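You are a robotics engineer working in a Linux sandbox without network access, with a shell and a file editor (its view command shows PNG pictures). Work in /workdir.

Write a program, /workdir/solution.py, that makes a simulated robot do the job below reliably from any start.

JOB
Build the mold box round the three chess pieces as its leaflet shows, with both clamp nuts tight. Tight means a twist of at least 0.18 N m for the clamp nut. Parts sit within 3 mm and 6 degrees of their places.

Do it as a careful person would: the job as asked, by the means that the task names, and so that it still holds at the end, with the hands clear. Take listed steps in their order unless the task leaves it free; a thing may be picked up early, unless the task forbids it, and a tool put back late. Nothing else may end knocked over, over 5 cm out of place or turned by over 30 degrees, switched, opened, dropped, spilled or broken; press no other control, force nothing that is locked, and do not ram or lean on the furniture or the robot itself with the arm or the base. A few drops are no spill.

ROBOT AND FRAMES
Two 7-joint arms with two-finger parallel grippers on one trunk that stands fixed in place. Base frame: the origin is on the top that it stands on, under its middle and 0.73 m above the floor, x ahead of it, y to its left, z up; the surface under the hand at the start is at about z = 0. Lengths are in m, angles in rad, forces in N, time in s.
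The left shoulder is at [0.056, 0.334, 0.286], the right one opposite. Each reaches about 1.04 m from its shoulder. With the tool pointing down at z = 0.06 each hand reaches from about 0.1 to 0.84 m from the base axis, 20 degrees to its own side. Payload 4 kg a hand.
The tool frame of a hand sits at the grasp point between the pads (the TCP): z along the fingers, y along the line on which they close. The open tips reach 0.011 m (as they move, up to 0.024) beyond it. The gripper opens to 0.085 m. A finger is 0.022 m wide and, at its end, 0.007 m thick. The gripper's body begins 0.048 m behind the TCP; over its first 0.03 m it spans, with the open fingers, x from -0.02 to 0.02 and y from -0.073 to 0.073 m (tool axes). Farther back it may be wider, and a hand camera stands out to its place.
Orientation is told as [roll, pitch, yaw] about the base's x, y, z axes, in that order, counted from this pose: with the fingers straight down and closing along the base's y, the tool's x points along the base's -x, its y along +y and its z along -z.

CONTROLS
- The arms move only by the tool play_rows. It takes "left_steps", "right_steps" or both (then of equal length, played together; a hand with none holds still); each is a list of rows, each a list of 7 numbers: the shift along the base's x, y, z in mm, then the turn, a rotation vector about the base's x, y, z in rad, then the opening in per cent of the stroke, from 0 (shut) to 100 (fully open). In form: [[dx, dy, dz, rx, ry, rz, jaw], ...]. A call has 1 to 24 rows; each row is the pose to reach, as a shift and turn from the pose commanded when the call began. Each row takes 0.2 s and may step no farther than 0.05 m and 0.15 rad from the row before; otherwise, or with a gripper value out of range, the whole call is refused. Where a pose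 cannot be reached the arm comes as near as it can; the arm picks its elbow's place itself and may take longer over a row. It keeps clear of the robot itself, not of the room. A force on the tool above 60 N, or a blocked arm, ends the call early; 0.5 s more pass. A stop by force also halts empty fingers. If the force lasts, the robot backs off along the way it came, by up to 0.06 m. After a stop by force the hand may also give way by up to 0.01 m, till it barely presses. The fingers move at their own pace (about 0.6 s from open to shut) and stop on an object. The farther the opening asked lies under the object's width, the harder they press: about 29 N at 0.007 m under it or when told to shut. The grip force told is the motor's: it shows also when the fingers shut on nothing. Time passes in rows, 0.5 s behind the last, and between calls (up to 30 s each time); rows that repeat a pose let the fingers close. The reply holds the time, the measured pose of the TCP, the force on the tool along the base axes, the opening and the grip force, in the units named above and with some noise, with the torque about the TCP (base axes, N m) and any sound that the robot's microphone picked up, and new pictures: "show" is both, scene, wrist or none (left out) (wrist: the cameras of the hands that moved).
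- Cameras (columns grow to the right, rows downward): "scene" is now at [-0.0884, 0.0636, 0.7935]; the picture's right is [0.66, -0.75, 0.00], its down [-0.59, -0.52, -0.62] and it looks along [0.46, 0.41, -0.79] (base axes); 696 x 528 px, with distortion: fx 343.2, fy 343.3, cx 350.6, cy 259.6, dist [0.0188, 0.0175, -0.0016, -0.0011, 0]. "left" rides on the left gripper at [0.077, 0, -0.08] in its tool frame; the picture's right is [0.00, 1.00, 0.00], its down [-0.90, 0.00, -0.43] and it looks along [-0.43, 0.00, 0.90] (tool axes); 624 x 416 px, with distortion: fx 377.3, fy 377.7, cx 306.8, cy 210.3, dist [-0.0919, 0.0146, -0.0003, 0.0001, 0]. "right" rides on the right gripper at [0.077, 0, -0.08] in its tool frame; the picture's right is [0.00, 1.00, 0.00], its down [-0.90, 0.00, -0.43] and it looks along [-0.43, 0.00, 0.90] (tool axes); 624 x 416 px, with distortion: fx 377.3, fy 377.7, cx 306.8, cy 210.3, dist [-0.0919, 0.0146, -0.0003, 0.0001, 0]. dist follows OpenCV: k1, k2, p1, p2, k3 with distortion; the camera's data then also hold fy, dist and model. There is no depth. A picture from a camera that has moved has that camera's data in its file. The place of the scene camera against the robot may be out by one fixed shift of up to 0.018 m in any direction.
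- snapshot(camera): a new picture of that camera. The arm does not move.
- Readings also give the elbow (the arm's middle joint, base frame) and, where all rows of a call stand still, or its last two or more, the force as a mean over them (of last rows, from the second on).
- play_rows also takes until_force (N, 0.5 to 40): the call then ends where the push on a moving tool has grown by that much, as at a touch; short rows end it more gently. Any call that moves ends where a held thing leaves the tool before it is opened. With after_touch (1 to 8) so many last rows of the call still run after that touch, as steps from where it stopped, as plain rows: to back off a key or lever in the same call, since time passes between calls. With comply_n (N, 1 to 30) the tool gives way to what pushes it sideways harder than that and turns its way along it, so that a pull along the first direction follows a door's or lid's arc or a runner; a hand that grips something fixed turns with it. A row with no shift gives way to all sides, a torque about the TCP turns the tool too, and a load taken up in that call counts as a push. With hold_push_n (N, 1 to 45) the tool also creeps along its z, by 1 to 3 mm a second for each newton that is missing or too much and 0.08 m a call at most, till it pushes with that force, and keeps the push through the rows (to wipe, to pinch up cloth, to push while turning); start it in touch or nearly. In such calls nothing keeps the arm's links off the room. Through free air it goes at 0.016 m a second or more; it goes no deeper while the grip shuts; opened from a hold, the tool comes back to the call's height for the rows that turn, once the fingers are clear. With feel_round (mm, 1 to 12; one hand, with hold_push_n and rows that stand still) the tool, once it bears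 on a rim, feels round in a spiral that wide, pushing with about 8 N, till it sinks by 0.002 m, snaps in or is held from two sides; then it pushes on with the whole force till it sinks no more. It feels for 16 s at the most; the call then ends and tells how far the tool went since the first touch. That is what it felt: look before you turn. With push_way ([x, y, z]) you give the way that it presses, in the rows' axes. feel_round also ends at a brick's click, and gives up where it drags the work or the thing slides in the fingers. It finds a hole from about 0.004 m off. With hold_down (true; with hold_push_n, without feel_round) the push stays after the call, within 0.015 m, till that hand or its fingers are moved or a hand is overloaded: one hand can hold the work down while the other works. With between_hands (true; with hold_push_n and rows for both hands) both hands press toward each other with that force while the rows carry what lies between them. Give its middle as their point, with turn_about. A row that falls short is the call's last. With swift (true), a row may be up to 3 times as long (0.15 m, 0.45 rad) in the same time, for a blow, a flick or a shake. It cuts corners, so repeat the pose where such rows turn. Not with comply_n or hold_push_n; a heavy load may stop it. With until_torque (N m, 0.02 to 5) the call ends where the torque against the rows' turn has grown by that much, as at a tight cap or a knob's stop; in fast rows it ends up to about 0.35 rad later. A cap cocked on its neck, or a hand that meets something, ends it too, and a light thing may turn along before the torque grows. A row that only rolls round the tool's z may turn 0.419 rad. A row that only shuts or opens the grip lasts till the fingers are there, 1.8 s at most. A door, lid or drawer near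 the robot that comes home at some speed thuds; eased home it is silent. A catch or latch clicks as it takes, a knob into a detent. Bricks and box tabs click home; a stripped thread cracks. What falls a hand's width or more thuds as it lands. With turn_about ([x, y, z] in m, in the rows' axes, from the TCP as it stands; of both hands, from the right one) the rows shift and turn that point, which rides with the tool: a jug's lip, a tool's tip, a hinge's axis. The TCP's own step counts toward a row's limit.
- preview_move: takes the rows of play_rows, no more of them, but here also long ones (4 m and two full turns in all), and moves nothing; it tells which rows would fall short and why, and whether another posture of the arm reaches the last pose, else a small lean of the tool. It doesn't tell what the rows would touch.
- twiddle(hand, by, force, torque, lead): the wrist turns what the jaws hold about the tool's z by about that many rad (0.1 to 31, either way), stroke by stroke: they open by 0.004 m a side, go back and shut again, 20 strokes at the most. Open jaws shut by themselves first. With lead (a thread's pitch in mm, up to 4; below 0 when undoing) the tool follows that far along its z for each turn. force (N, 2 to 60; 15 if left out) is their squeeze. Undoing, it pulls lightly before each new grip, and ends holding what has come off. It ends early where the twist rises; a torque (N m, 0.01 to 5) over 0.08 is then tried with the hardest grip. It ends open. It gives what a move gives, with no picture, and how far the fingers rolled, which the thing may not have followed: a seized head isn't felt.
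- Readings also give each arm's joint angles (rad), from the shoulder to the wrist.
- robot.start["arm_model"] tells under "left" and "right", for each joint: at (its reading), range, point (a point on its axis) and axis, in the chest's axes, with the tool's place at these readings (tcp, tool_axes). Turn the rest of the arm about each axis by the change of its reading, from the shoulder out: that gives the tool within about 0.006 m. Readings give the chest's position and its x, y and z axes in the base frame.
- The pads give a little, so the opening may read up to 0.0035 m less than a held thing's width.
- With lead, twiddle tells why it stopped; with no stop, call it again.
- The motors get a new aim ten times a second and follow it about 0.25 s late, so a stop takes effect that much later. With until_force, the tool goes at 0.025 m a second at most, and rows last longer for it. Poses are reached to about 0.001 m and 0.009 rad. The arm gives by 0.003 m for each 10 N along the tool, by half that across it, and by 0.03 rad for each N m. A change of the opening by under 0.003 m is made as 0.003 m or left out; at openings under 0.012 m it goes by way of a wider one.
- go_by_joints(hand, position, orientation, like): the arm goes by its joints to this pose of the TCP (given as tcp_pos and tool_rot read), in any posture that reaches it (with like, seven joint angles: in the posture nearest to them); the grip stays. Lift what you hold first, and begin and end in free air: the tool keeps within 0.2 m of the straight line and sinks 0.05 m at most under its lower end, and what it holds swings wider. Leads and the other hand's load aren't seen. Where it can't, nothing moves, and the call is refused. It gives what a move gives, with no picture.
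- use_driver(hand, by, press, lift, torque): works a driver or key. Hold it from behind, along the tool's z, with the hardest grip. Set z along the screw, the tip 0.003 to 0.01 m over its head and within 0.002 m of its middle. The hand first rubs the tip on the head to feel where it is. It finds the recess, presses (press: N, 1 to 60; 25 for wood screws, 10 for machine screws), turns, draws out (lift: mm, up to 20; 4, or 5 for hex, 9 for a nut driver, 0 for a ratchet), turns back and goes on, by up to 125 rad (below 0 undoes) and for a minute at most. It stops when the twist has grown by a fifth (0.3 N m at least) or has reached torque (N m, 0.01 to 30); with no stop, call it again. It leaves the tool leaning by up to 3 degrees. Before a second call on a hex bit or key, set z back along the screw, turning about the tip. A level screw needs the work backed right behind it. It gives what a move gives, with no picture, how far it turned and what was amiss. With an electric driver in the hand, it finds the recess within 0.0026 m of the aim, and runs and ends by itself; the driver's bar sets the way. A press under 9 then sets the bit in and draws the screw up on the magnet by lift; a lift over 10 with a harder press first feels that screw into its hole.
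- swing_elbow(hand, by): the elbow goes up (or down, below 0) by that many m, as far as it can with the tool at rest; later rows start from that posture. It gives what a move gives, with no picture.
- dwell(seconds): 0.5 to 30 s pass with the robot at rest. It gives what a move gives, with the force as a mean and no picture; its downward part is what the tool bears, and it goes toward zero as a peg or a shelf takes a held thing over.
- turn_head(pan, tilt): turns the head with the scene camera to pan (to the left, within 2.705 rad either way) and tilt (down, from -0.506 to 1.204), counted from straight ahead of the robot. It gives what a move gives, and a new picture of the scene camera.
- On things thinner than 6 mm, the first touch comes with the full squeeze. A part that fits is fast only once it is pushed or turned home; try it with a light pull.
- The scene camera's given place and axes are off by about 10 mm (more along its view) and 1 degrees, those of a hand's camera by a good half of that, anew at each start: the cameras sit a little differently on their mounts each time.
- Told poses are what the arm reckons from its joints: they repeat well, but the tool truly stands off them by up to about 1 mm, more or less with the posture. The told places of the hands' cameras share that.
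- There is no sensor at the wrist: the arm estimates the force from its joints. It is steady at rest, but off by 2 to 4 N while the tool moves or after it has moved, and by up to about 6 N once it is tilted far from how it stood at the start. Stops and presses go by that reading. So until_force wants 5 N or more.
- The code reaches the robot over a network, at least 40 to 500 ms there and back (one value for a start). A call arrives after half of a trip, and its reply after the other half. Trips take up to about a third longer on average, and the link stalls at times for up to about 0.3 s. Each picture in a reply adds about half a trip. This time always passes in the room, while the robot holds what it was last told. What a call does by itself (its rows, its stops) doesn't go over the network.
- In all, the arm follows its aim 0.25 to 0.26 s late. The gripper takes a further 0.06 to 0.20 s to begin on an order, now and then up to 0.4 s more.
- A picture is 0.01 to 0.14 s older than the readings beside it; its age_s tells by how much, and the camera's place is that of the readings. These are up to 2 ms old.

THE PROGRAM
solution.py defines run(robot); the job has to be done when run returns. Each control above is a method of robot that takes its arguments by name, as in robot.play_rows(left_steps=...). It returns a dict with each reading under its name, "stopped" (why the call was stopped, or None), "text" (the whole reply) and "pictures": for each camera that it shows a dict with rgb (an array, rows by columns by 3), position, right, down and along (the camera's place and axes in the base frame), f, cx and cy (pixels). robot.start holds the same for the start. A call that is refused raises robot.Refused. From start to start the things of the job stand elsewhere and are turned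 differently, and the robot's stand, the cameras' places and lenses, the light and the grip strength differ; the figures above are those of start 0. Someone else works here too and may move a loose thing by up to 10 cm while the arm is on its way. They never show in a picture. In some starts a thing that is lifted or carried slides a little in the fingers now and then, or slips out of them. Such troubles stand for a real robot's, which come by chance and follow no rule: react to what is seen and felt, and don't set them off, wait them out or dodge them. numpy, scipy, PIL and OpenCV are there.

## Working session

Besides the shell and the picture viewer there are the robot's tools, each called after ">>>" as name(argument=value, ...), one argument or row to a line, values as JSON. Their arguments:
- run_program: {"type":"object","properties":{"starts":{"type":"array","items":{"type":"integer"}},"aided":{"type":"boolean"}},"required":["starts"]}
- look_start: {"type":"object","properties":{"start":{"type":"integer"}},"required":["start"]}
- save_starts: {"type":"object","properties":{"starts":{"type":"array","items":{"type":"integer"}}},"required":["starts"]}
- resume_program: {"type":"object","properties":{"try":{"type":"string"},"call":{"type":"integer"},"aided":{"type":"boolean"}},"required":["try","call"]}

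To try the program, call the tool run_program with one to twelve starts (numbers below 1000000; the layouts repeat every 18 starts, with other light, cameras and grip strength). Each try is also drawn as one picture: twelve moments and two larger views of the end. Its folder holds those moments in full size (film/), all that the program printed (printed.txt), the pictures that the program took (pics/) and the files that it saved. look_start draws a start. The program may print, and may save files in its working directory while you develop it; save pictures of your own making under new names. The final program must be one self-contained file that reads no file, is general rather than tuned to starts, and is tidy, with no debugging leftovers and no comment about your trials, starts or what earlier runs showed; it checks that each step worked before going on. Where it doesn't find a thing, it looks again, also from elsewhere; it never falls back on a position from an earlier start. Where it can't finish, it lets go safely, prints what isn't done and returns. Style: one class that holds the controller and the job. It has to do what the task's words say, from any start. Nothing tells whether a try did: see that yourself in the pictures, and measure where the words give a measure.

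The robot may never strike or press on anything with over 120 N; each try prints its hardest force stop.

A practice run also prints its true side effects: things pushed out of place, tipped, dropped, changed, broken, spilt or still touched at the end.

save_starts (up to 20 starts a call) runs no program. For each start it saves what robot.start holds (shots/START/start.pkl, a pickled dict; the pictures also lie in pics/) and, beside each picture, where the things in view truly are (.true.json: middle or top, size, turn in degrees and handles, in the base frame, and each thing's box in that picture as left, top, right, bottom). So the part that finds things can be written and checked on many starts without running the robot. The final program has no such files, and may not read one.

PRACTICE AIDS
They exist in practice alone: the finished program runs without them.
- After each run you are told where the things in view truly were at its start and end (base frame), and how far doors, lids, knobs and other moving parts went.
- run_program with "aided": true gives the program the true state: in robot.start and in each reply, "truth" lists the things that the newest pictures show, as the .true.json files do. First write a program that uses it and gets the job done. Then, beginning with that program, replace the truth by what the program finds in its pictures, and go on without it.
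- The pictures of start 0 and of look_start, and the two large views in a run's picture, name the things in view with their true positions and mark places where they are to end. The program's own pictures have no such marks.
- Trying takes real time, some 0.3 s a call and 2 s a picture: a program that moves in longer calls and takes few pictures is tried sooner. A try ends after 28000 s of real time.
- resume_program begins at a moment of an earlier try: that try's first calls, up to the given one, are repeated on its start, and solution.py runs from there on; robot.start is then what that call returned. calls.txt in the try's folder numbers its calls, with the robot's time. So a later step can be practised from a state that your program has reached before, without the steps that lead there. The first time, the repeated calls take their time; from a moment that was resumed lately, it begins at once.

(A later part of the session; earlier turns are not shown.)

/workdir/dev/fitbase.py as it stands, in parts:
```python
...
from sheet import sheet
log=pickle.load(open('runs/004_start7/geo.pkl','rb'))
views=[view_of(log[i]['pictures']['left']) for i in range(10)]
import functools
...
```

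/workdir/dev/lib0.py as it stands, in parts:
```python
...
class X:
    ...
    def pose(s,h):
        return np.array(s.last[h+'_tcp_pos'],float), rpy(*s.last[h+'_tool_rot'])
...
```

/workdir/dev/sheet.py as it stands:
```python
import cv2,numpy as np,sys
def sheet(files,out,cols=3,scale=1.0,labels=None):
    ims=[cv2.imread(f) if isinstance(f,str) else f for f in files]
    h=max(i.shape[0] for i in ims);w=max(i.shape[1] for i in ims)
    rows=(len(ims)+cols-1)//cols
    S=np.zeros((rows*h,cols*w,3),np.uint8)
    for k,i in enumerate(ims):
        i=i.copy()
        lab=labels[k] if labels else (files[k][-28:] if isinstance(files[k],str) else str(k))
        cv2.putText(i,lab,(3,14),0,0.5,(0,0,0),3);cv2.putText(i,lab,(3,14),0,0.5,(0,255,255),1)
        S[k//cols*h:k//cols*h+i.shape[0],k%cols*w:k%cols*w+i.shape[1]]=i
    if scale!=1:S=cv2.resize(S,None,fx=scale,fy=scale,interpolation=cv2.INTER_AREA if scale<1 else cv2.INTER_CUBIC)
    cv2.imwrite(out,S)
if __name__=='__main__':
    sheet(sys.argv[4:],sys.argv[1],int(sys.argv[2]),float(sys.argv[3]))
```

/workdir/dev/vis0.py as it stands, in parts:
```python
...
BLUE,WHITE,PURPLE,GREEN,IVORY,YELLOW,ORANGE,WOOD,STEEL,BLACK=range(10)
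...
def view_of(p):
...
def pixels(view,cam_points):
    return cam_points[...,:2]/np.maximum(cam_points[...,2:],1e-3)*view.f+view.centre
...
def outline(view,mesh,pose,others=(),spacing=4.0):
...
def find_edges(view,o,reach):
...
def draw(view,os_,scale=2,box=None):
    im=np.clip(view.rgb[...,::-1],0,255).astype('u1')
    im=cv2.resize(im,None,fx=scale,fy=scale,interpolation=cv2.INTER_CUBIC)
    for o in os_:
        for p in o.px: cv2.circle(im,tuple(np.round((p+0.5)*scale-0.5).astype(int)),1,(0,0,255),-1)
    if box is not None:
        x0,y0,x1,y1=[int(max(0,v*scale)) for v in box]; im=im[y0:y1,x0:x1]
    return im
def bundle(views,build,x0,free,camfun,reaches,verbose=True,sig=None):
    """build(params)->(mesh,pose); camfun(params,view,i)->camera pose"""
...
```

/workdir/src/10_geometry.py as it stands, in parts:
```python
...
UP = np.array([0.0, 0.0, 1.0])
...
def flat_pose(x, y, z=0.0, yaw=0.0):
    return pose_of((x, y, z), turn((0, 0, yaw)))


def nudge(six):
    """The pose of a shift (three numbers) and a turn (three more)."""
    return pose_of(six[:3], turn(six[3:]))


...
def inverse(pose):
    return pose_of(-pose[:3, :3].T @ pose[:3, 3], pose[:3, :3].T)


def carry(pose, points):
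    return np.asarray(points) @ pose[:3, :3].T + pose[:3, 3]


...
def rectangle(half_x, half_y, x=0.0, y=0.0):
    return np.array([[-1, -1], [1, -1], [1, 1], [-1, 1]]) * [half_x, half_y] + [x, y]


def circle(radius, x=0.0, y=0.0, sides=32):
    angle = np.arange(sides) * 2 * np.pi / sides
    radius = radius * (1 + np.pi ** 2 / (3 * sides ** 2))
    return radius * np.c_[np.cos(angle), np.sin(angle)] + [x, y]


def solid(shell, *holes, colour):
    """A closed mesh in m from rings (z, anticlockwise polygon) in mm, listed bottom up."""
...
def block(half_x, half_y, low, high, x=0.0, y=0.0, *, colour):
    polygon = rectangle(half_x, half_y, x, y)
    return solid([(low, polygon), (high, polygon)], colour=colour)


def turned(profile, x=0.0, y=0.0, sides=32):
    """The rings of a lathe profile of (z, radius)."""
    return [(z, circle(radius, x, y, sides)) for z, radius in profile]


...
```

View /workdir/v/a.png

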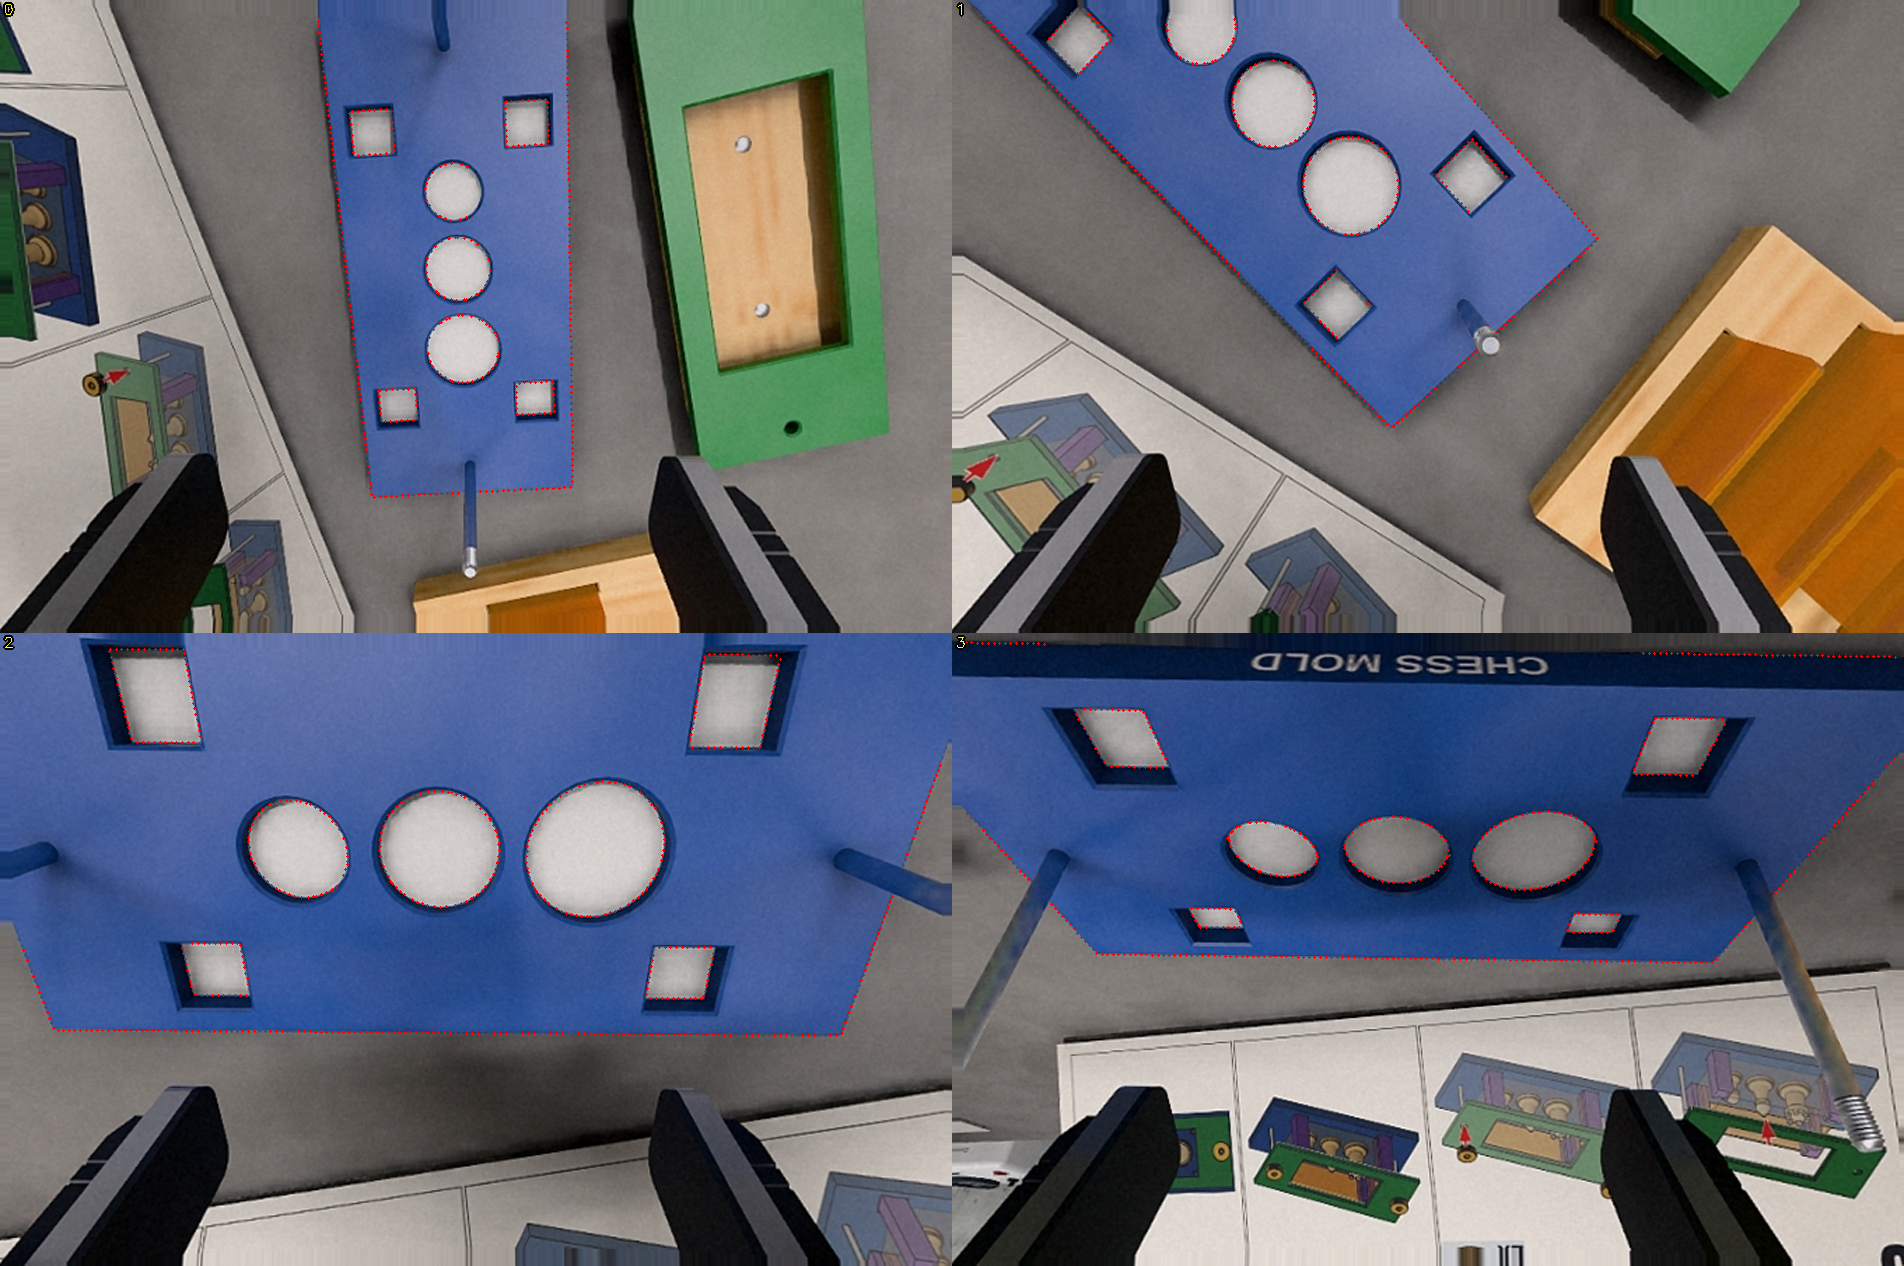

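```bash
cd /workdir; cat > dev/rectpieces.py <<'E'
import sys,pickle; sys.path.insert(0,'dev')
from vis0 import *
from sheet import sheet
log=pickle.load(open('runs/004_start7/geo.pkl','rb'))
cal=nudge(np.array([6.26,-2.16,10.31,0.38,-0.04,-0.35])*([1e-3]*3+[np.pi/180]*3))
def V(i):
    v=view_of(log[i]['pictures']['left']); v.pose=v.told@cal; return v
def vert(v,xy,s=10):
    d=np.r_[xy,0]-v.pose[:3,3]; d[2]=0; d/=np.linalg.norm(d); e=np.cross(d,[0,0,1])
    u,z=np.meshgrid(np.arange(-25*s,25*s)/s,np.arange(65*s,-12*s,-1)/s)
    X=np.r_[xy,0]+u[...,None]*e/1000+z[...,None]*UP/1000
    q=pixels(v,carry(inverse(v.pose),X)).astype('f4')
    im=cv2.remap(v.rgb,q[...,0],q[...,1],cv2.INTER_CUBIC)[...,::-1]
    im=(255*np.clip(im/200,0,1)**0.7).astype('u1').copy()
    for k in range(0,65,5):
        cv2.line(im,(0,(65-k)*s),(25,(65-k)*s),(0,0,255),1);cv2.line(im,(245,(65-k)*s),(255,(65-k)*s),(0,0,255),1); cv2.putText(im,str(k),(28,(65-k)*s+4),0,0.45,(0,255,255))
    return im
if __name__=='__main__':
    sheet([vert(V(13),(0.155,-0.151)),vert(V(15),(0.356,-0.145)),vert(V(9),(0.356,-0.145)),vert(V(16),(0.418,-0.313))],'v/b.png',4)
E
python3 dev/rectpieces.py
```

```text
(no output)
```

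View /workdir/v/b.png

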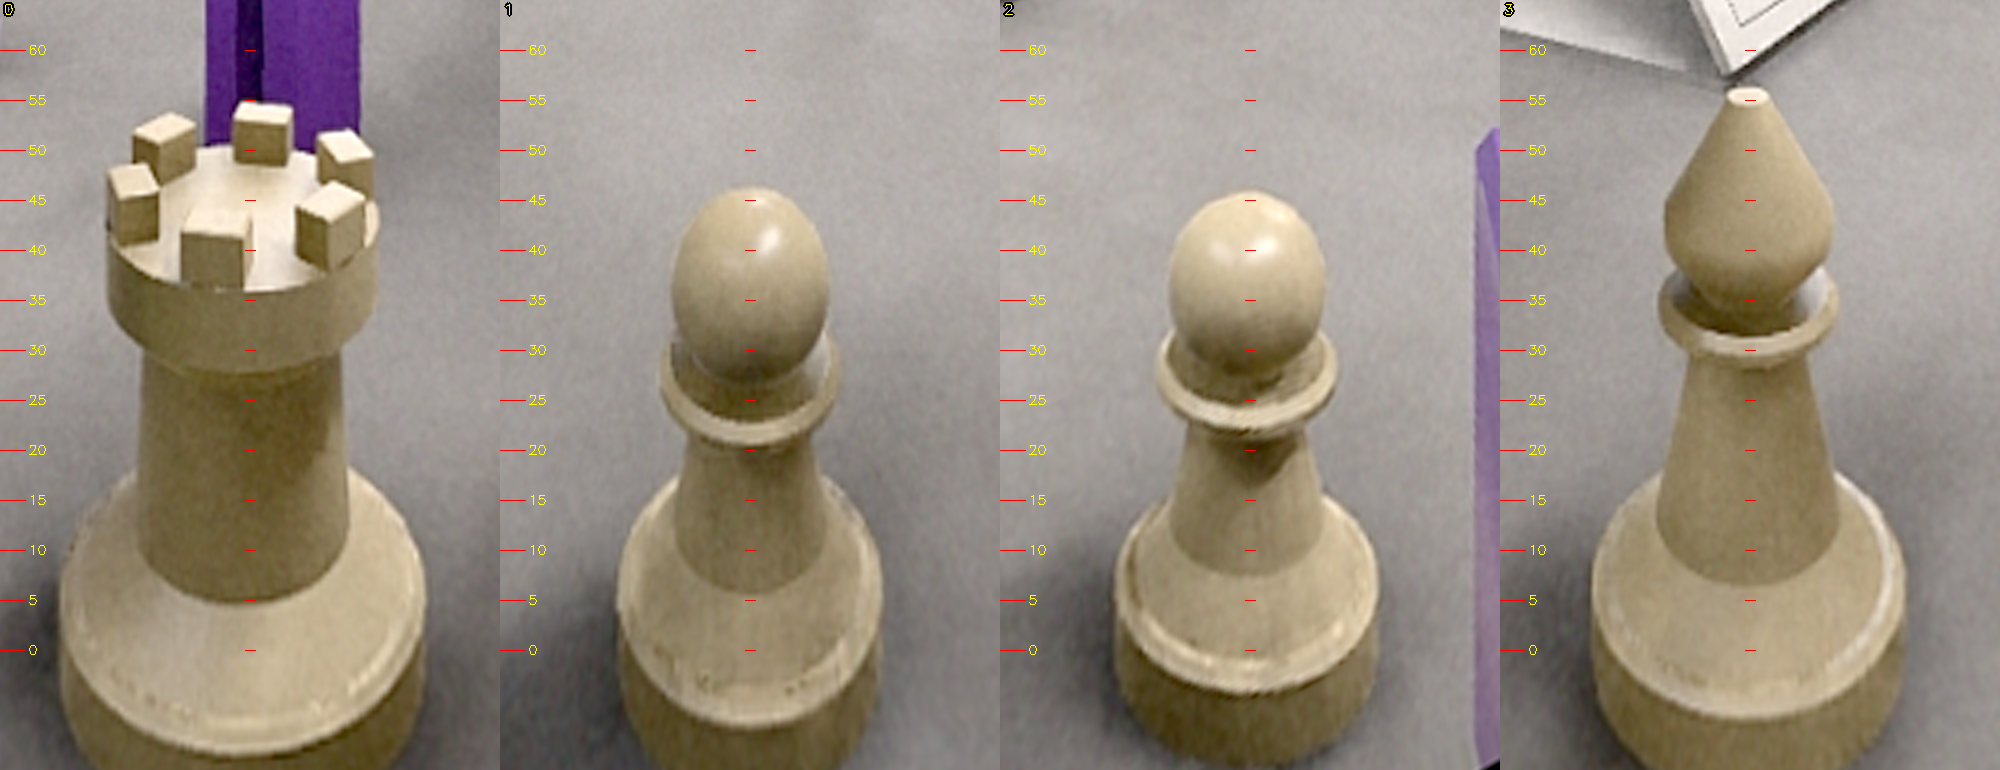

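```bash
cd /workdir; cat > dev/fitparts.py <<'E'
import sys,pickle,functools; sys.path.insert(0,'dev')
from vis0 import *
from sheet import sheet
log=pickle.load(open('runs/004_start7/geo.pkl','rb'))
cal=nudge(np.array([6.26,-1.3,12.3,0.38,-0.04,-0.35])*([1e-3]*3+[np.pi/180]*3))
def V(i):
    v=view_of(log[i]['pictures']['left']); v.pose=v.told@cal; return v
def six(x,p): return np.array([x.get(f'{p}{k}',0) for k in range(6)])*([1e-3]*3+[np.pi/180]*3)
def cam(x,v,i): return v.told@cal@nudge(six(x,f'v{i}_'))
def go(views,mk,G,xyyaw,free,name,pre=('x','y')):
    mk=functools.lru_cache(100)(mk)
    def build(x): return mk(*[x[k] for k in G]),flat_pose(x['x']/1000,x['y']/1000,x['z']/1000,np.radians(x['yaw']))
    VV=[f'v{i}_{k}' for i in range(len(views)) for k in range(3)]
    x=dict(G,**dict(zip(['x','y','z','yaw'],xyyaw)),grow=-0.1,**{v:0 for v in VV})
    print(name)
    x=bundle(views,build,x,list(pre),cam,[8,5],verbose=False)
    x=bundle(views,build,x,list(pre)+VV,cam,[4],verbose=False,sig={v:0.4 for v in VV})
    x=bundle(views,build,x,list(pre)+free+VV,cam,[3,2,2],sig={**{v:0.4 for v in VV},**{k:1.0 for k in free}})
    out=[]
    for v in views:
        o=outline(v,*build(x),spacing=3); c=o.px.mean(0); s=max(60,np.ptp(o.px,axis=0).max()*0.55)
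        out.append(draw(v,[o],200/s,(c[0]-s,c[1]-s,c[0]+s,c[1]+s)))
    return out
def postmesh(h,H,ch,cz,g,d,gc,gz,bc,o):
    def sec(h,g): return np.array([(-h,-h),(h,-h),(h,o-g),(d,o-g),(d,o+g),(h,o+g),(h,h),(o+g,h),(o+g,d),(o-g,d),(o-g,h),(-h,h)],float)
    return solid([(0,sec(h-bc,g)),(1.5,sec(h,g)),(H-gz,sec(h,g)),(H-cz,sec(h,g+gc*(gz-cz)/gz)),(H,sec(h-ch,g+gc))],colour=PURPLE)
ims=[]
for yaw in (-131+270,):
    pass
vs=[V(i) for i in (10,11,12,15)][1:]
best=None
for k in range(4):
    m=postmesh(9.85,69,1.1,2,3,4,1,3,0.05,0); p=flat_pose(0.305,-0.14,0,np.radians(-131+90*k))
    print(k,[np.mean(abs(find_edges(v,outline(v,m,p),5)[0])<2.5).round(2) for v in vs])
import sys
K=int(sys.argv[1])
ims+=go(vs,postmesh,dict(h=9.85,H=69,ch=1.1,cz=2,g=3,d=4,gc=1,gz=3,bc=0.3,o=0),(305,-140,0,-131+90*K),['h','ch','cz','g','d','gc','bc','o','H'],'post',('x','y','yaw'))
def pawn(R,h1,r2,r3,rc,zc,rs,zs):
    return solid(turned([(0,R),(h1,R),(h1+1,R-1),(12,r2),(zc-1,r3),(zc-0.9,rc),(zc+0.7,rc),(zc+0.9,4)]+[(zs+rs*np.sin(a),rs*np.cos(a)) for a in np.radians([-55,-35,-12,12,35,58,80])],sides=24),colour=IVORY)
ims+=go([V(i) for i in (9,11,15,12)],pawn,dict(R=13,h1=6,r2=7.6,r3=5.2,rc=8.8,zc=27.5,rs=7.8,zs=37),(356,-145,0,0),['R','h1','r2','r3','rc','zc','rs','zs'],'pawn')
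def bishop(R,h1,r2,r3,rc,zc,rs,zs,rt):
    return solid(turned([(0,R),(h1,R),(h1+1,R-1),(12,r2),(zc-1,r3),(zc-0.9,rc),(zc+0.7,rc),(zc+0.9,4.5),(zs-1.5,rs),(zs+1.5,rs),(55,rt)],sides=24),colour=IVORY)
ims+=go([V(i) for i in (16,15)],bishop,dict(R=15.5,h1=6,r2=9,r3=5.5,rc=8.9,zc=34.5,rs=8.3,zs=42.5,rt=2),(418,-313,0,0),['R','h1','r2','r3','rc','zc','rs','zs','rt'],'bishop')
def rook(R,h1,r2,r3,rc,z1,z2):
    return solid(turned([(0,R),(h1,R),(h1+1,R-1),(12,r2),(z1-0.1,r3),(z1,rc),(z2,rc)],sides=24),colour=IVORY)
ims+=go([V(i) for i in (13,14)],rook,dict(R=18,h1=6,r2=10.5,r3=10,rc=13.4,z1=35.5,z2=44),(155,-151,0,0),['R','h1','r2','r3','rc','z1','z2'],'rook')
def frame(L,W,l,w,hx,hr,ch):
    def hole(f): return [(0,f(ch)),(1.5,f(0)),(6.5,f(0)),(8,f(ch))]
    return solid([(0,rectangle(L,W)),(8,rectangle(L,W))],hole(lambda c:rectangle(l+c,w+c)),hole(lambda c:circle(hr+c,hx,sides=16)),hole(lambda c:circle(hr+c,-hx,sides=16)),colour=GREEN)
ims+=go([V(i) for i in (17,18,19,11)],frame,dict(L=116,W=48,l=63.5,w=32,hx=102,hr=3.5,ch=1.2),(230,30,12,-90),['L','W','l','w','hx','hr','z'],'frame',('x','y','yaw'))
sheet(ims,'v/a.png',5)
E
python3 dev/fitparts.py 0
```

```text
0 [np.float64(0.63), np.float64(0.81), np.float64(0.59)]
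1 [np.float64(0.68), np.float64(0.88), np.float64(0.58)]
2 [np.float64(0.58), np.float64(0.87), np.float64(0.52)]
3 [np.float64(0.61), np.float64(0.81), np.float64(0.54)]
post
reach 3 n 372 med 0.06 rms<1 0.128 frac 1.0
reach 2 n 371 med 0.083 rms<1 0.211 frac 1.0
reach 2 n 370 med 0.064 rms<1 0.135 frac 1.0
{'x': '305.93±0.31', 'y': '-139.00±0.33', 'yaw': '-130.45±0.12', 'h': '9.95±0.02', 'ch': '1.31±0.12', 'cz': '2.37±0.12', 'g': '2.99±0.09', 'd': '4.93±0.14', 'gc': '1.19±0.14', 'bc': '0.71±0.53', 'o': '0.06±0.07', 'H': '68.36±0.16'}
pawn
reach 3 n 316 med 0.118 rms<1 0.218 frac 1.0
reach 2 n 314 med 0.095 rms<1 0.206 frac 1.0
reach 2 n 311 med 0.097 rms<1 0.199 frac 1.0
{'x': '357.66±0.24', 'y': '-144.12±0.22', 'R': '13.11±0.04', 'h1': '7.38±0.13', 'r2': '8.46±0.25', 'r3': '4.41±0.41', 'rc': '9.01±0.04', 'zc': '28.21±0.11', 'rs': '8.03±0.04', 'zs': '36.37±0.10'}
bishop
reach 3 n 174 med 0.1 rms<1 0.196 frac 1.0
reach 2 n 175 med 0.096 rms<1 0.174 frac 1.0
reach 2 n 174 med 0.09 rms<1 0.158 frac 1.0
{'x': '419.93±0.29', 'y': '-316.49±0.40', 'R': '15.73±0.07', 'h1': '7.19±0.19', 'r2': '9.71±0.13', 'r3': '4.82±0.14', 'rc': '9.03±0.07', 'zc': '34.27±0.12', 'rs': '8.52±0.05', 'zs': '42.15±0.15', 'rt': '1.85±0.10'}
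rook
reach 3 n 205 med 0.121 rms<1 0.256 frac 0.92
reach 2 n 204 med 0.094 rms<1 0.257 frac 0.94
reach 2 n 204 med 0.078 rms<1 0.235 frac 0.96
{'x': '157.23±0.26', 'y': '-153.15±0.29', 'R': '18.17±0.06', 'h1': '7.11±0.17', 'r2': '10.86±0.22', 'r3': '9.56±0.25', 'rc': '13.53±0.05', 'z1': '36.19±0.17', 'z2': '43.59±0.14'}
frame
reach 3 n 1400 med 0.102 rms<1 0.208 frac 0.97
reach 2 n 1400 med 0.097 rms<1 0.204 frac 0.98
reach 2 n 1404 med 0.098 rms<1 0.208 frac 0.98
{'x': '230.92±0.20', 'y': '29.07±0.22', 'yaw': '-89.95±0.01', 'L': '115.61±0.20', 'W': '47.96±0.08', 'l': '63.70±0.11', 'w': '32.06±0.06', 'hx': '101.82±0.18', 'hr': '3.32±0.03', 'z': '12.17±0.37'}
```

View /workdir/v/a.png

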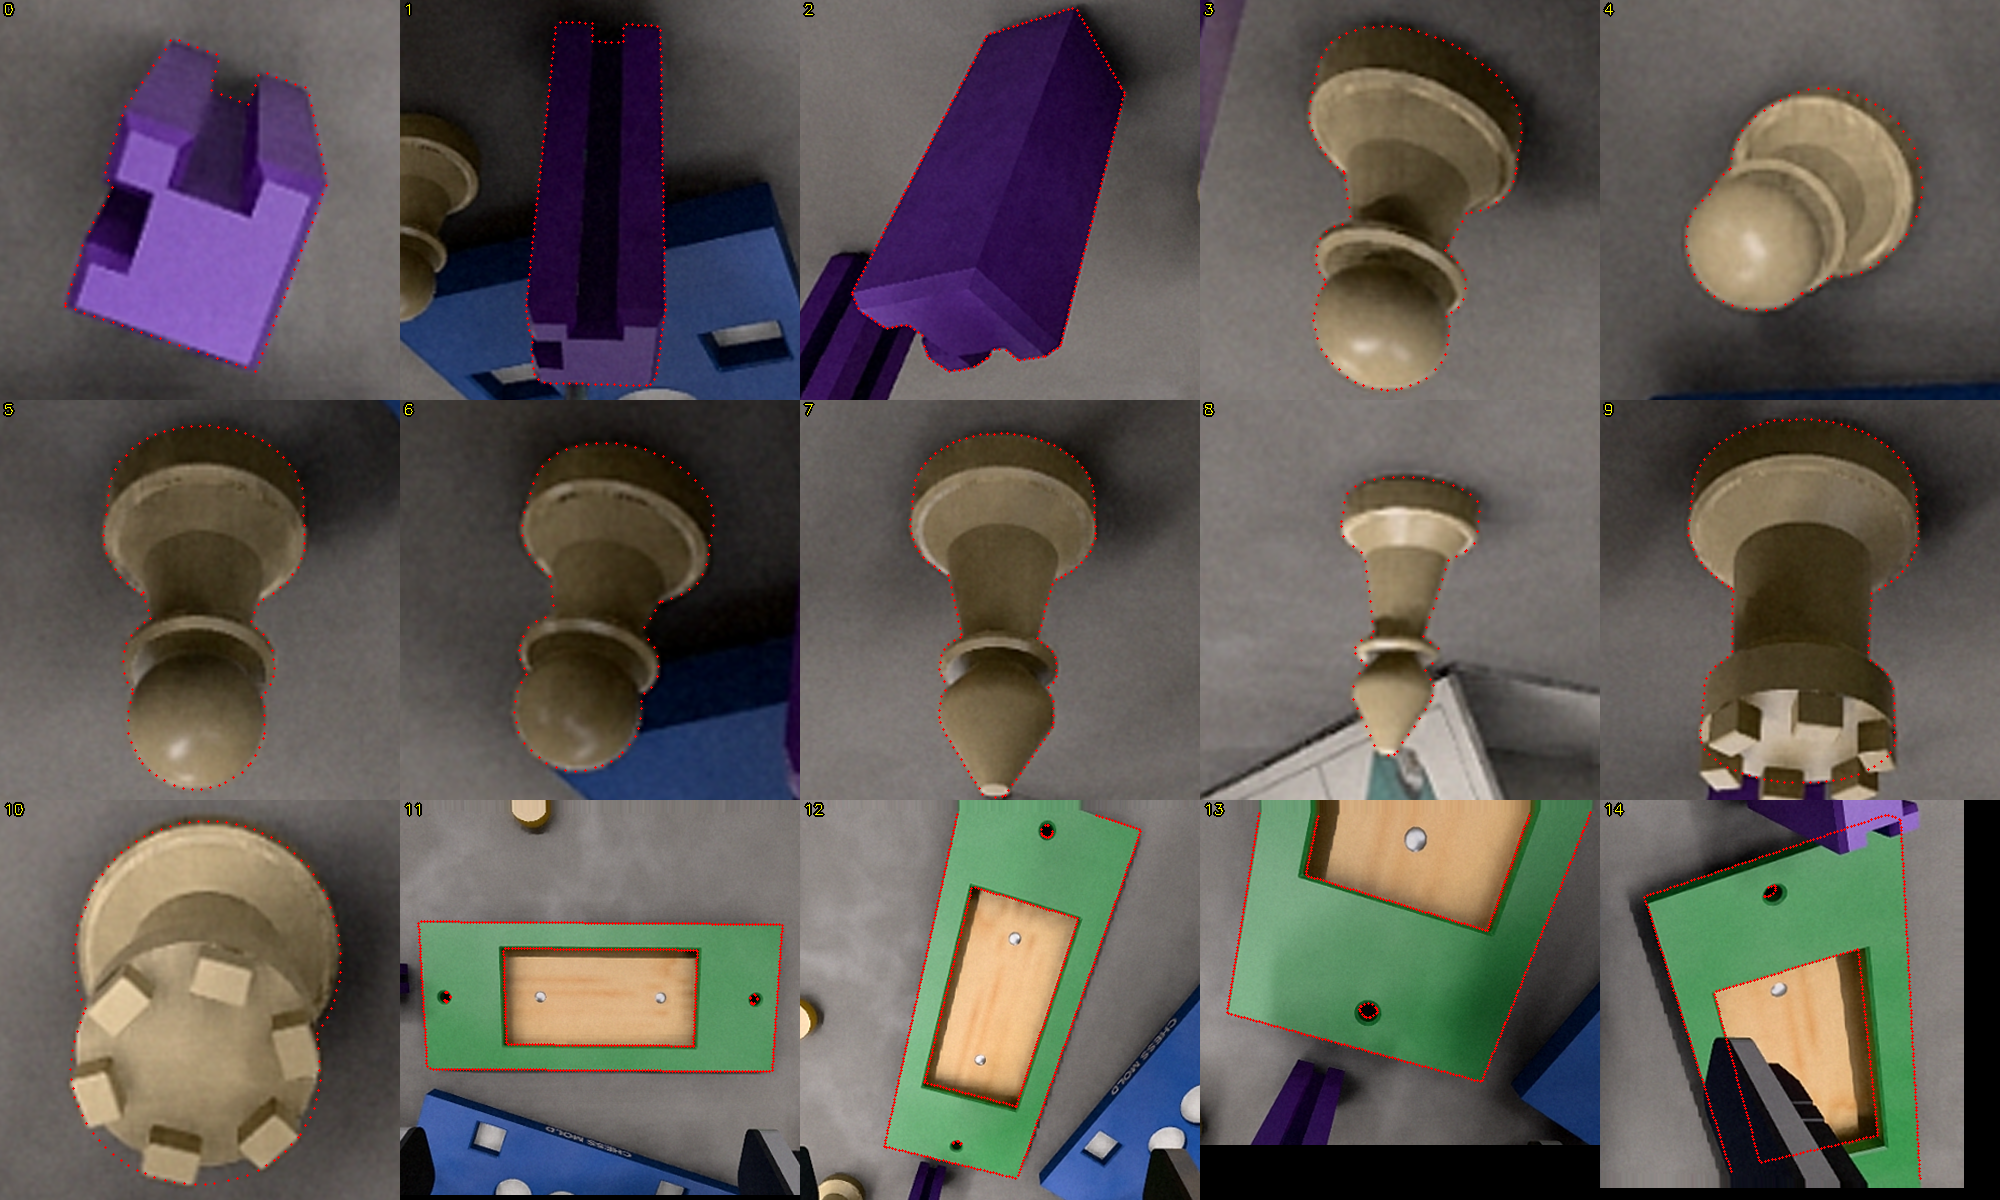

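```bash
cd /workdir; cat >> dev/vis0.py <<'E'
import json
def load_pic(path):
    p=json.load(open(path[:-4]+'.json')); p['rgb']=cv2.imread(path)[...,::-1].copy(); return p
def ortho(v,z,c,a,w,h,s,tick=10):
    u,t=np.meshgrid(np.arange(w*s)/s-w/2,np.arange(h*s)/s-h/2)
    X=np.stack([c[0]+(u*np.cos(a)+t*np.sin(a))/1000,c[1]+(u*np.sin(a)-t*np.cos(a))/1000,0*u+z],-1)
    q=pixels(v,carry(inverse(v.pose),X)).astype('f4')
    im=np.clip(cv2.remap(v.rgb,q[...,0],q[...,1],cv2.INTER_CUBIC)[...,::-1],0,255).astype('u1').copy()
    for x in range(-w//2,w//2,tick): cv2.line(im,((x+w//2)*s,h*s//2-8),((x+w//2)*s,h*s//2+8),(0,0,255),1)
    for y in range(-h//2,h//2,tick): cv2.line(im,(w*s//2-8,(y+h//2)*s),(w*s//2+8,(y+h//2)*s),(0,0,255),1)
    return im
E
cat > dev/fitrack.py <<'E'
import sys,pickle,functools; sys.path.insert(0,'dev')
from vis0 import *
from sheet import sheet
cal=nudge(np.array([6.26,-1.3,12.3,0.38,-0.04,-0.35])*([1e-3]*3+[np.pi/180]*3))
def V(n,run='003_start7'):
    v=view_of(load_pic(f'runs/{run}/pics/{n:03d}_left.png')); v.pose=v.told@cal; return v
vs=[V(n) for n in (16,18,19,11,12)]
@functools.lru_cache(100)
def mk(L,W,H): return block(L,W,0,H,colour=WOOD)
def build(x): return mk(x['L'],x['W'],x['H']),flat_pose(x['x']/1000,x['y']/1000,0,0)
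x=bundle(vs,build,dict(L=72,W=75,H=18,x=375,y=265),['L','W','H','x','y'],lambda x,v,i:v.told@cal,[12,8,4,2.5])
a=[ortho(vs[0],x['H']/1000,(0.375,0.265),0,180,180,4),ortho(vs[0],0.066,(0.375,0.265),0,180,180,4),ortho(vs[2],0.014,(0.235,0.293),0,40,40,18,5)]
v=view_of(load_pic('shots/0/pics/000_left.png'))
b=cv2.resize(cv2.imread('shots/0/pics/000_left.png')[60:220,0:160],(720,720),interpolation=cv2.INTER_CUBIC)
c=cv2.resize(cv2.imread('shots/5/pics/000_scene.png')[265:365,325:425],(720,720),interpolation=cv2.INTER_CUBIC)
d=cv2.resize(cv2.imread('shots/0/pics/000_scene.png')[265:375,295:405],(720,720),interpolation=cv2.INTER_CUBIC)
sheet(a+[b,c,d],'v/a.png',3,0.85)
E
python3 dev/fitrack.py
```

```text
reach 12 n 880 med 0.715 rms<1 0.598 frac 0.72
reach 8 n 876 med 0.589 rms<1 0.546 frac 0.75
reach 4 n 877 med 0.448 rms<1 0.413 frac 0.75
reach 2.5 n 877 med 0.176 rms<1 0.311 frac 0.82
{'L': '71.93±0.02', 'W': '74.58±0.02', 'H': '17.90±0.08', 'x': '376.00±0.02', 'y': '264.04±0.02'}
```

View /workdir/v/a.png

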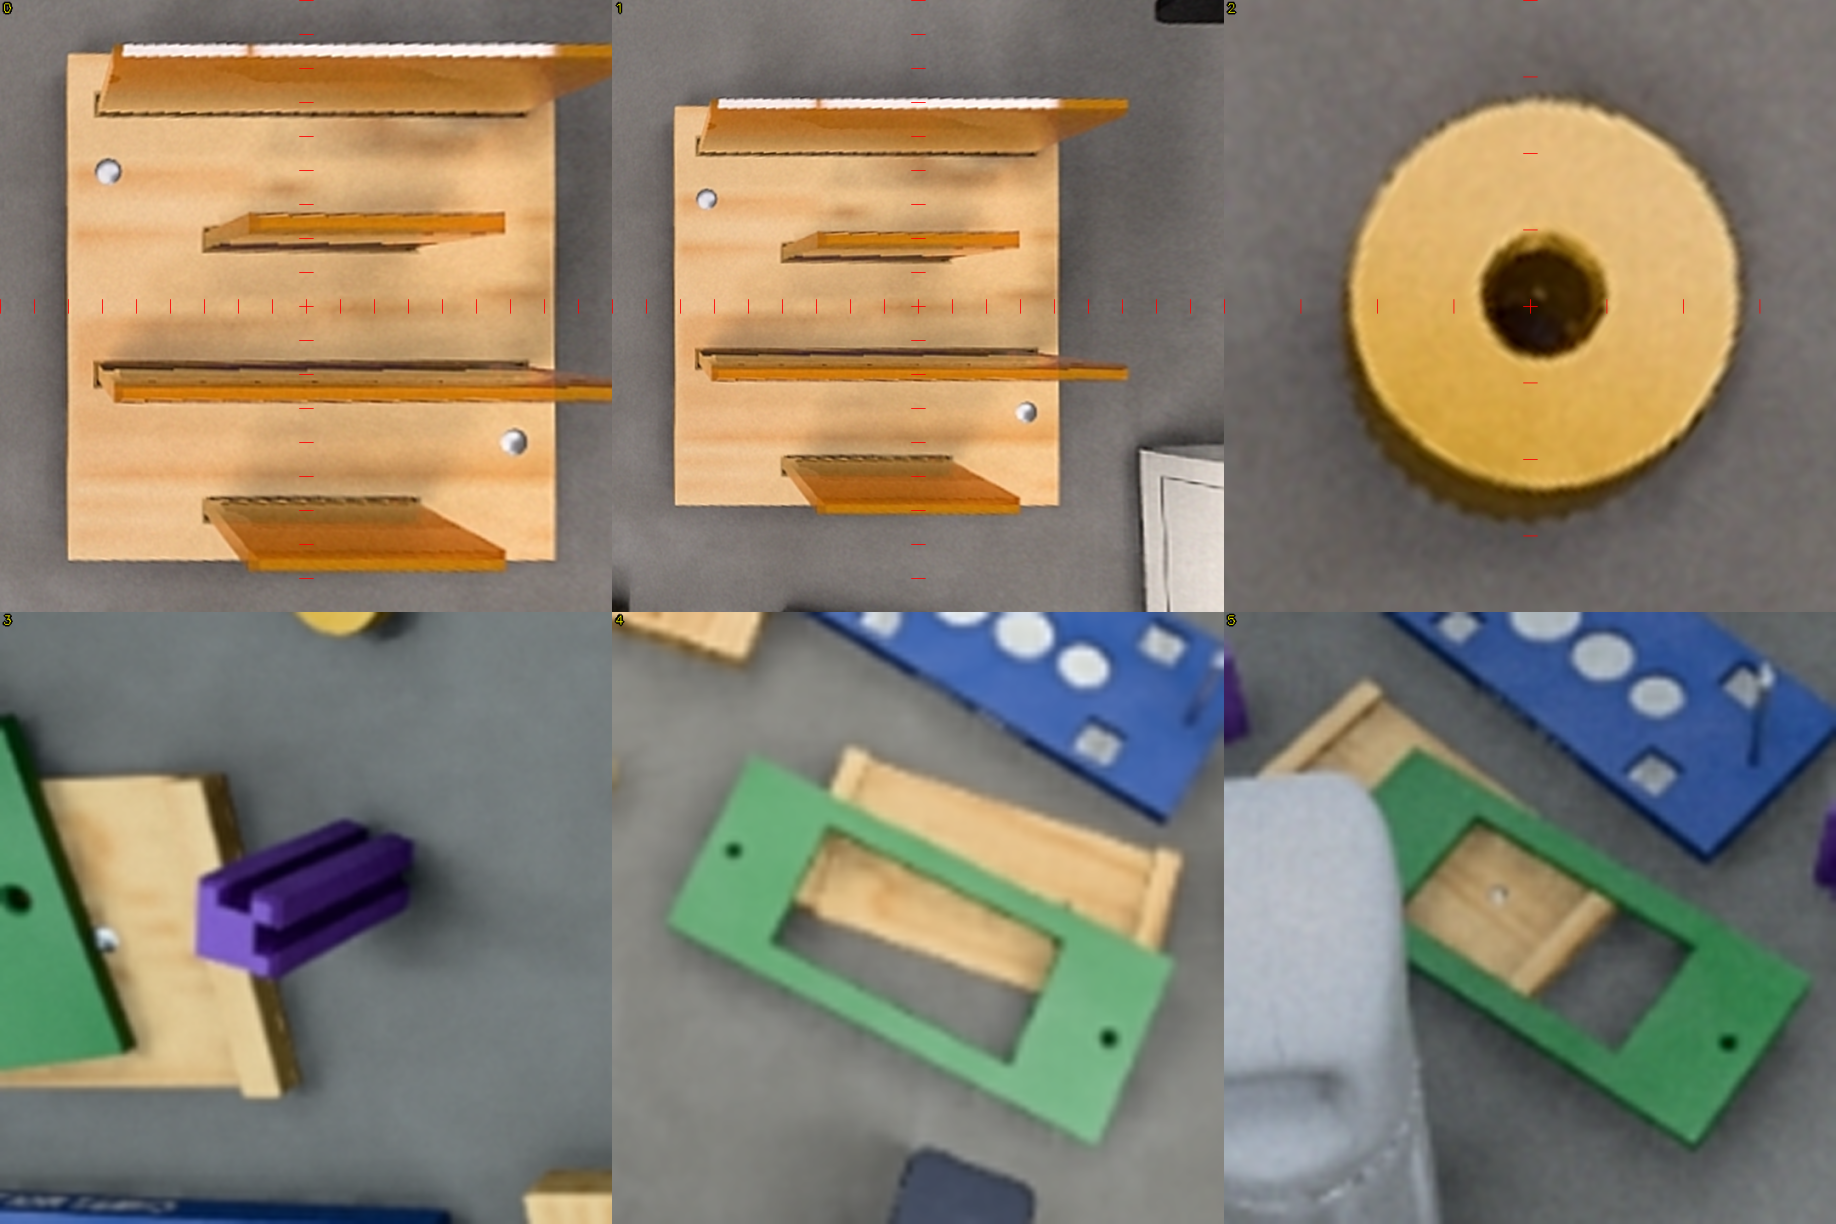

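```bash
cd /workdir; cat > dev/colours.py <<'E'
import sys,pickle,json; sys.path.insert(0,'dev')
from vis0 import *
from sheet import sheet
def balanced(rgb):
    s=cv2.blur(rgb.astype('f4'),(5,5))[::4,::4].reshape(-1,3)
    s=s[(s.min(1)>40)&(s.max(1)<235)]
    c=np.log(s/s[:,1:2]); m=np.zeros(3)
    for w in (0.3,0.15,0.08,0.05,0.04):
        m=np.median(c[np.linalg.norm(c-m,axis=1)<w],axis=0)
    return rgb/np.exp(m).astype('f4'),m
ims=[];st={}
for s in range(18):
    d=pickle.load(open(f'shots/{s}/start.pkl','rb'))
    for c in ('left','right','scene'):
        im,m=balanced(d['pictures'][c]['rgb'])
        hsv=cv2.cvtColor(cv2.GaussianBlur(im,(0,0),0.8)/255,cv2.COLOR_RGB2HSV)
        if s<4: print(s,c,m.round(2))
        for t in json.load(open(f'shots/{s}/pics/000_{c}.true.json'))['things']:
            if 'box' not in t: continue
            x0,y0,x1,y1=t['box']; p=hsv[y0:y1,x0:x1].reshape(-1,3)
            n=t['name'].split()[0] if 'resin' in t['name'] else t['name']
            lo,hi={'resin':(15,75),'clamp nut':(15,75),'corner post':(240,310),'mold base':(190,245),'top frame':(90,170),'long wall':(10,60)}.get(n,(0,0))
            p=p[(p[:,0]>lo)&(p[:,0]<hi)&(p[:,1]>0.1)&(p[:,2]>0.12)]
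            if len(p)>40: st.setdefault((n,c=='scene'),[]).append(np.percentile(p,[15,50,85],axis=0))
        if c!='scene' and (s,c) in [(0,'right'),(1,'left'),(3,'left'),(4,'left'),(6,'right'),(9,'right'),(11,'right'),(13,'left'),(14,'right'),(15,'right'),(16,'left'),(17,'right')]: ims.append(np.clip(im,0,255).astype('u1')[...,::-1])
np.set_printoptions(precision=2,suppress=True,linewidth=200)
for k,v in sorted(st.items()):
    v=np.array(v); print(k,len(v))
    for j,n in enumerate('HSV'): print('   ',n,'p15',np.percentile(v[:,0,j],[0,50,100]),'p50',np.percentile(v[:,1,j],[0,50,100]),'p85',np.percentile(v[:,2,j],[0,50,100]))
sheet(ims,'v/a.png',3)
E
python3 dev/colours.py
```

```text
0 left [-0.08  0.    0.01]
0 right [-0.05  0.    0.01]
0 scene [-0.04  0.    0.01]
1 left [ 0.05  0.   -0.04]
1 right [ 0.01  0.   -0.01]
1 scene [-0.01  0.    0.  ]
2 left [ 0.01  0.   -0.01]
2 right [ 0.06  0.   -0.07]
2 scene [ 0.03  0.   -0.03]
3 left [-0.07  0.    0.01]
3 right [-0.03  0.   -0.02]
3 scene [-0.04  0.   -0.02]
('clamp nut', False) 19
    H p15 [36.61 39.27 40.96] p50 [38.02 41.46 48.24] p85 [38.97 41.89 50.88]
    S p15 [0.23 0.38 0.48] p50 [0.27 0.64 0.79] p85 [0.34 0.71 0.86]
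    V p15 [0.28 0.4  0.56] p50 [0.57 0.83 1.  ] p85 [0.63 0.94 1.04]
('clamp nut', True) 30
    H p15 [36.58 39.12 41.21] p50 [37.48 40.24 42.63] p85 [38.02 40.93 44.  ]
    S p15 [0.18 0.26 0.39] p50 [0.24 0.4  0.6 ] p85 [0.28 0.48 0.79]
    V p15 [0.37 0.56 0.73] p50 [0.47 0.8  0.9 ] p85 [0.5  0.91 1.01]
('corner post', False) 37
    H p15 [258.23 261.57 265.78] p50 [261.29 264.48 268.75] p85 [262.99 266.71 270.38]
    S p15 [0.26 0.32 0.48] p50 [0.51 0.6  0.8 ] p85 [0.57 0.75 0.88]
    V p15 [0.2  0.32 0.44] p50 [0.31 0.44 0.59] p85 [0.41 0.7  0.93]
('corner post', True) 70
    H p15 [256.67 264.   266.8 ] p50 [261.54 266.1  269.46] p85 [262.65 267.55 272.7 ]
    S p15 [0.18 0.23 0.3 ] p50 [0.36 0.51 0.62] p85 [0.47 0.7  0.82]
    V p15 [0.25 0.36 0.47] p50 [0.31 0.45 0.62] p85 [0.41 0.64 0.86]
('long wall', False) 23
    H p15 [27.73 31.28 33.29] p50 [31.4  33.51 34.98] p85 [33.17 35.06 38.22]
    S p15 [0.21 0.41 0.69] p50 [0.39 0.59 0.94] p85 [0.68 0.79 0.96]
    V p15 [0.42 0.59 0.76] p50 [0.59 0.67 0.91] p85 [0.69 0.81 1.04]
('long wall', True) 33
    H p15 [27.68 30.99 33.16] p50 [30.34 32.52 34.42] p85 [31.57 33.73 35.63]
    S p15 [0.19 0.39 0.59] p50 [0.39 0.56 0.89] p85 [0.57 0.79 0.93]
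    V p15 [0.42 0.64 0.76] p50 [0.47 0.7  0.86] p85 [0.53 0.91 0.98]
('mold base', False) 11
    H p15 [216.27 220.93 222.39] p50 [218.91 222.   223.08] p85 [221.51 222.91 223.95]
    S p15 [0.43 0.48 0.57] p50 [0.52 0.56 0.72] p85 [0.56 0.63 0.96]
    V p15 [0.25 0.59 0.68] p50 [0.36 0.72 0.8 ] p85 [0.58 0.76 0.84]
('mold base', True) 18
    H p15 [219.2  220.37 222.25] p50 [220.3  221.29 223.  ] p85 [221.65 222.48 224.61]
    S p15 [0.25 0.27 0.33] p50 [0.48 0.57 0.64] p85 [0.51 0.64 0.7 ]
    V p15 [0.4  0.54 0.62] p50 [0.54 0.71 0.81] p85 [0.57 0.76 0.86]
('resin', False) 30
    H p15 [39.25 41.09 42.  ] p50 [41.33 41.85 43.02] p85 [42.13 42.93 45.93]
    S p15 [0.13 0.19 0.23] p50 [0.22 0.26 0.3 ] p85 [0.27 0.31 0.37]
    V p15 [0.28 0.49 0.62] p50 [0.4  0.65 0.84] p85 [0.49 0.77 1.02]
('resin', True) 54
    H p15 [34.13 39.25 40.82] p50 [38.5  40.55 41.91] p85 [39.75 41.63 43.14]
    S p15 [0.14 0.16 0.2 ] p50 [0.19 0.23 0.26] p85 [0.23 0.28 0.31]
    V p15 [0.4  0.52 0.67] p50 [0.53 0.65 0.82] p85 [0.6  0.75 0.98]
('top frame', False) 3
    H p15 [131.43 133.41 134.29] p50 [134.14 135.45 136.44] p85 [134.72 136.79 138.06]
    S p15 [0.37 0.43 0.48] p50 [0.42 0.49 0.54] p85 [0.48 0.54 0.59]
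    V p15 [0.46 0.56 0.62] p50 [0.53 0.64 0.73] p85 [0.57 0.65 0.81]
('top frame', True) 18
    H p15 [122.5  127.92 137.32] p50 [133.05 135.07 138.5 ] p85 [133.98 136.01 142.38]
    S p15 [0.15 0.28 0.32] p50 [0.3  0.42 0.46] p85 [0.37 0.48 0.53]
    V p15 [0.35 0.53 0.62] p50 [0.47 0.65 0.74] p85 [0.51 0.68 0.79]
```

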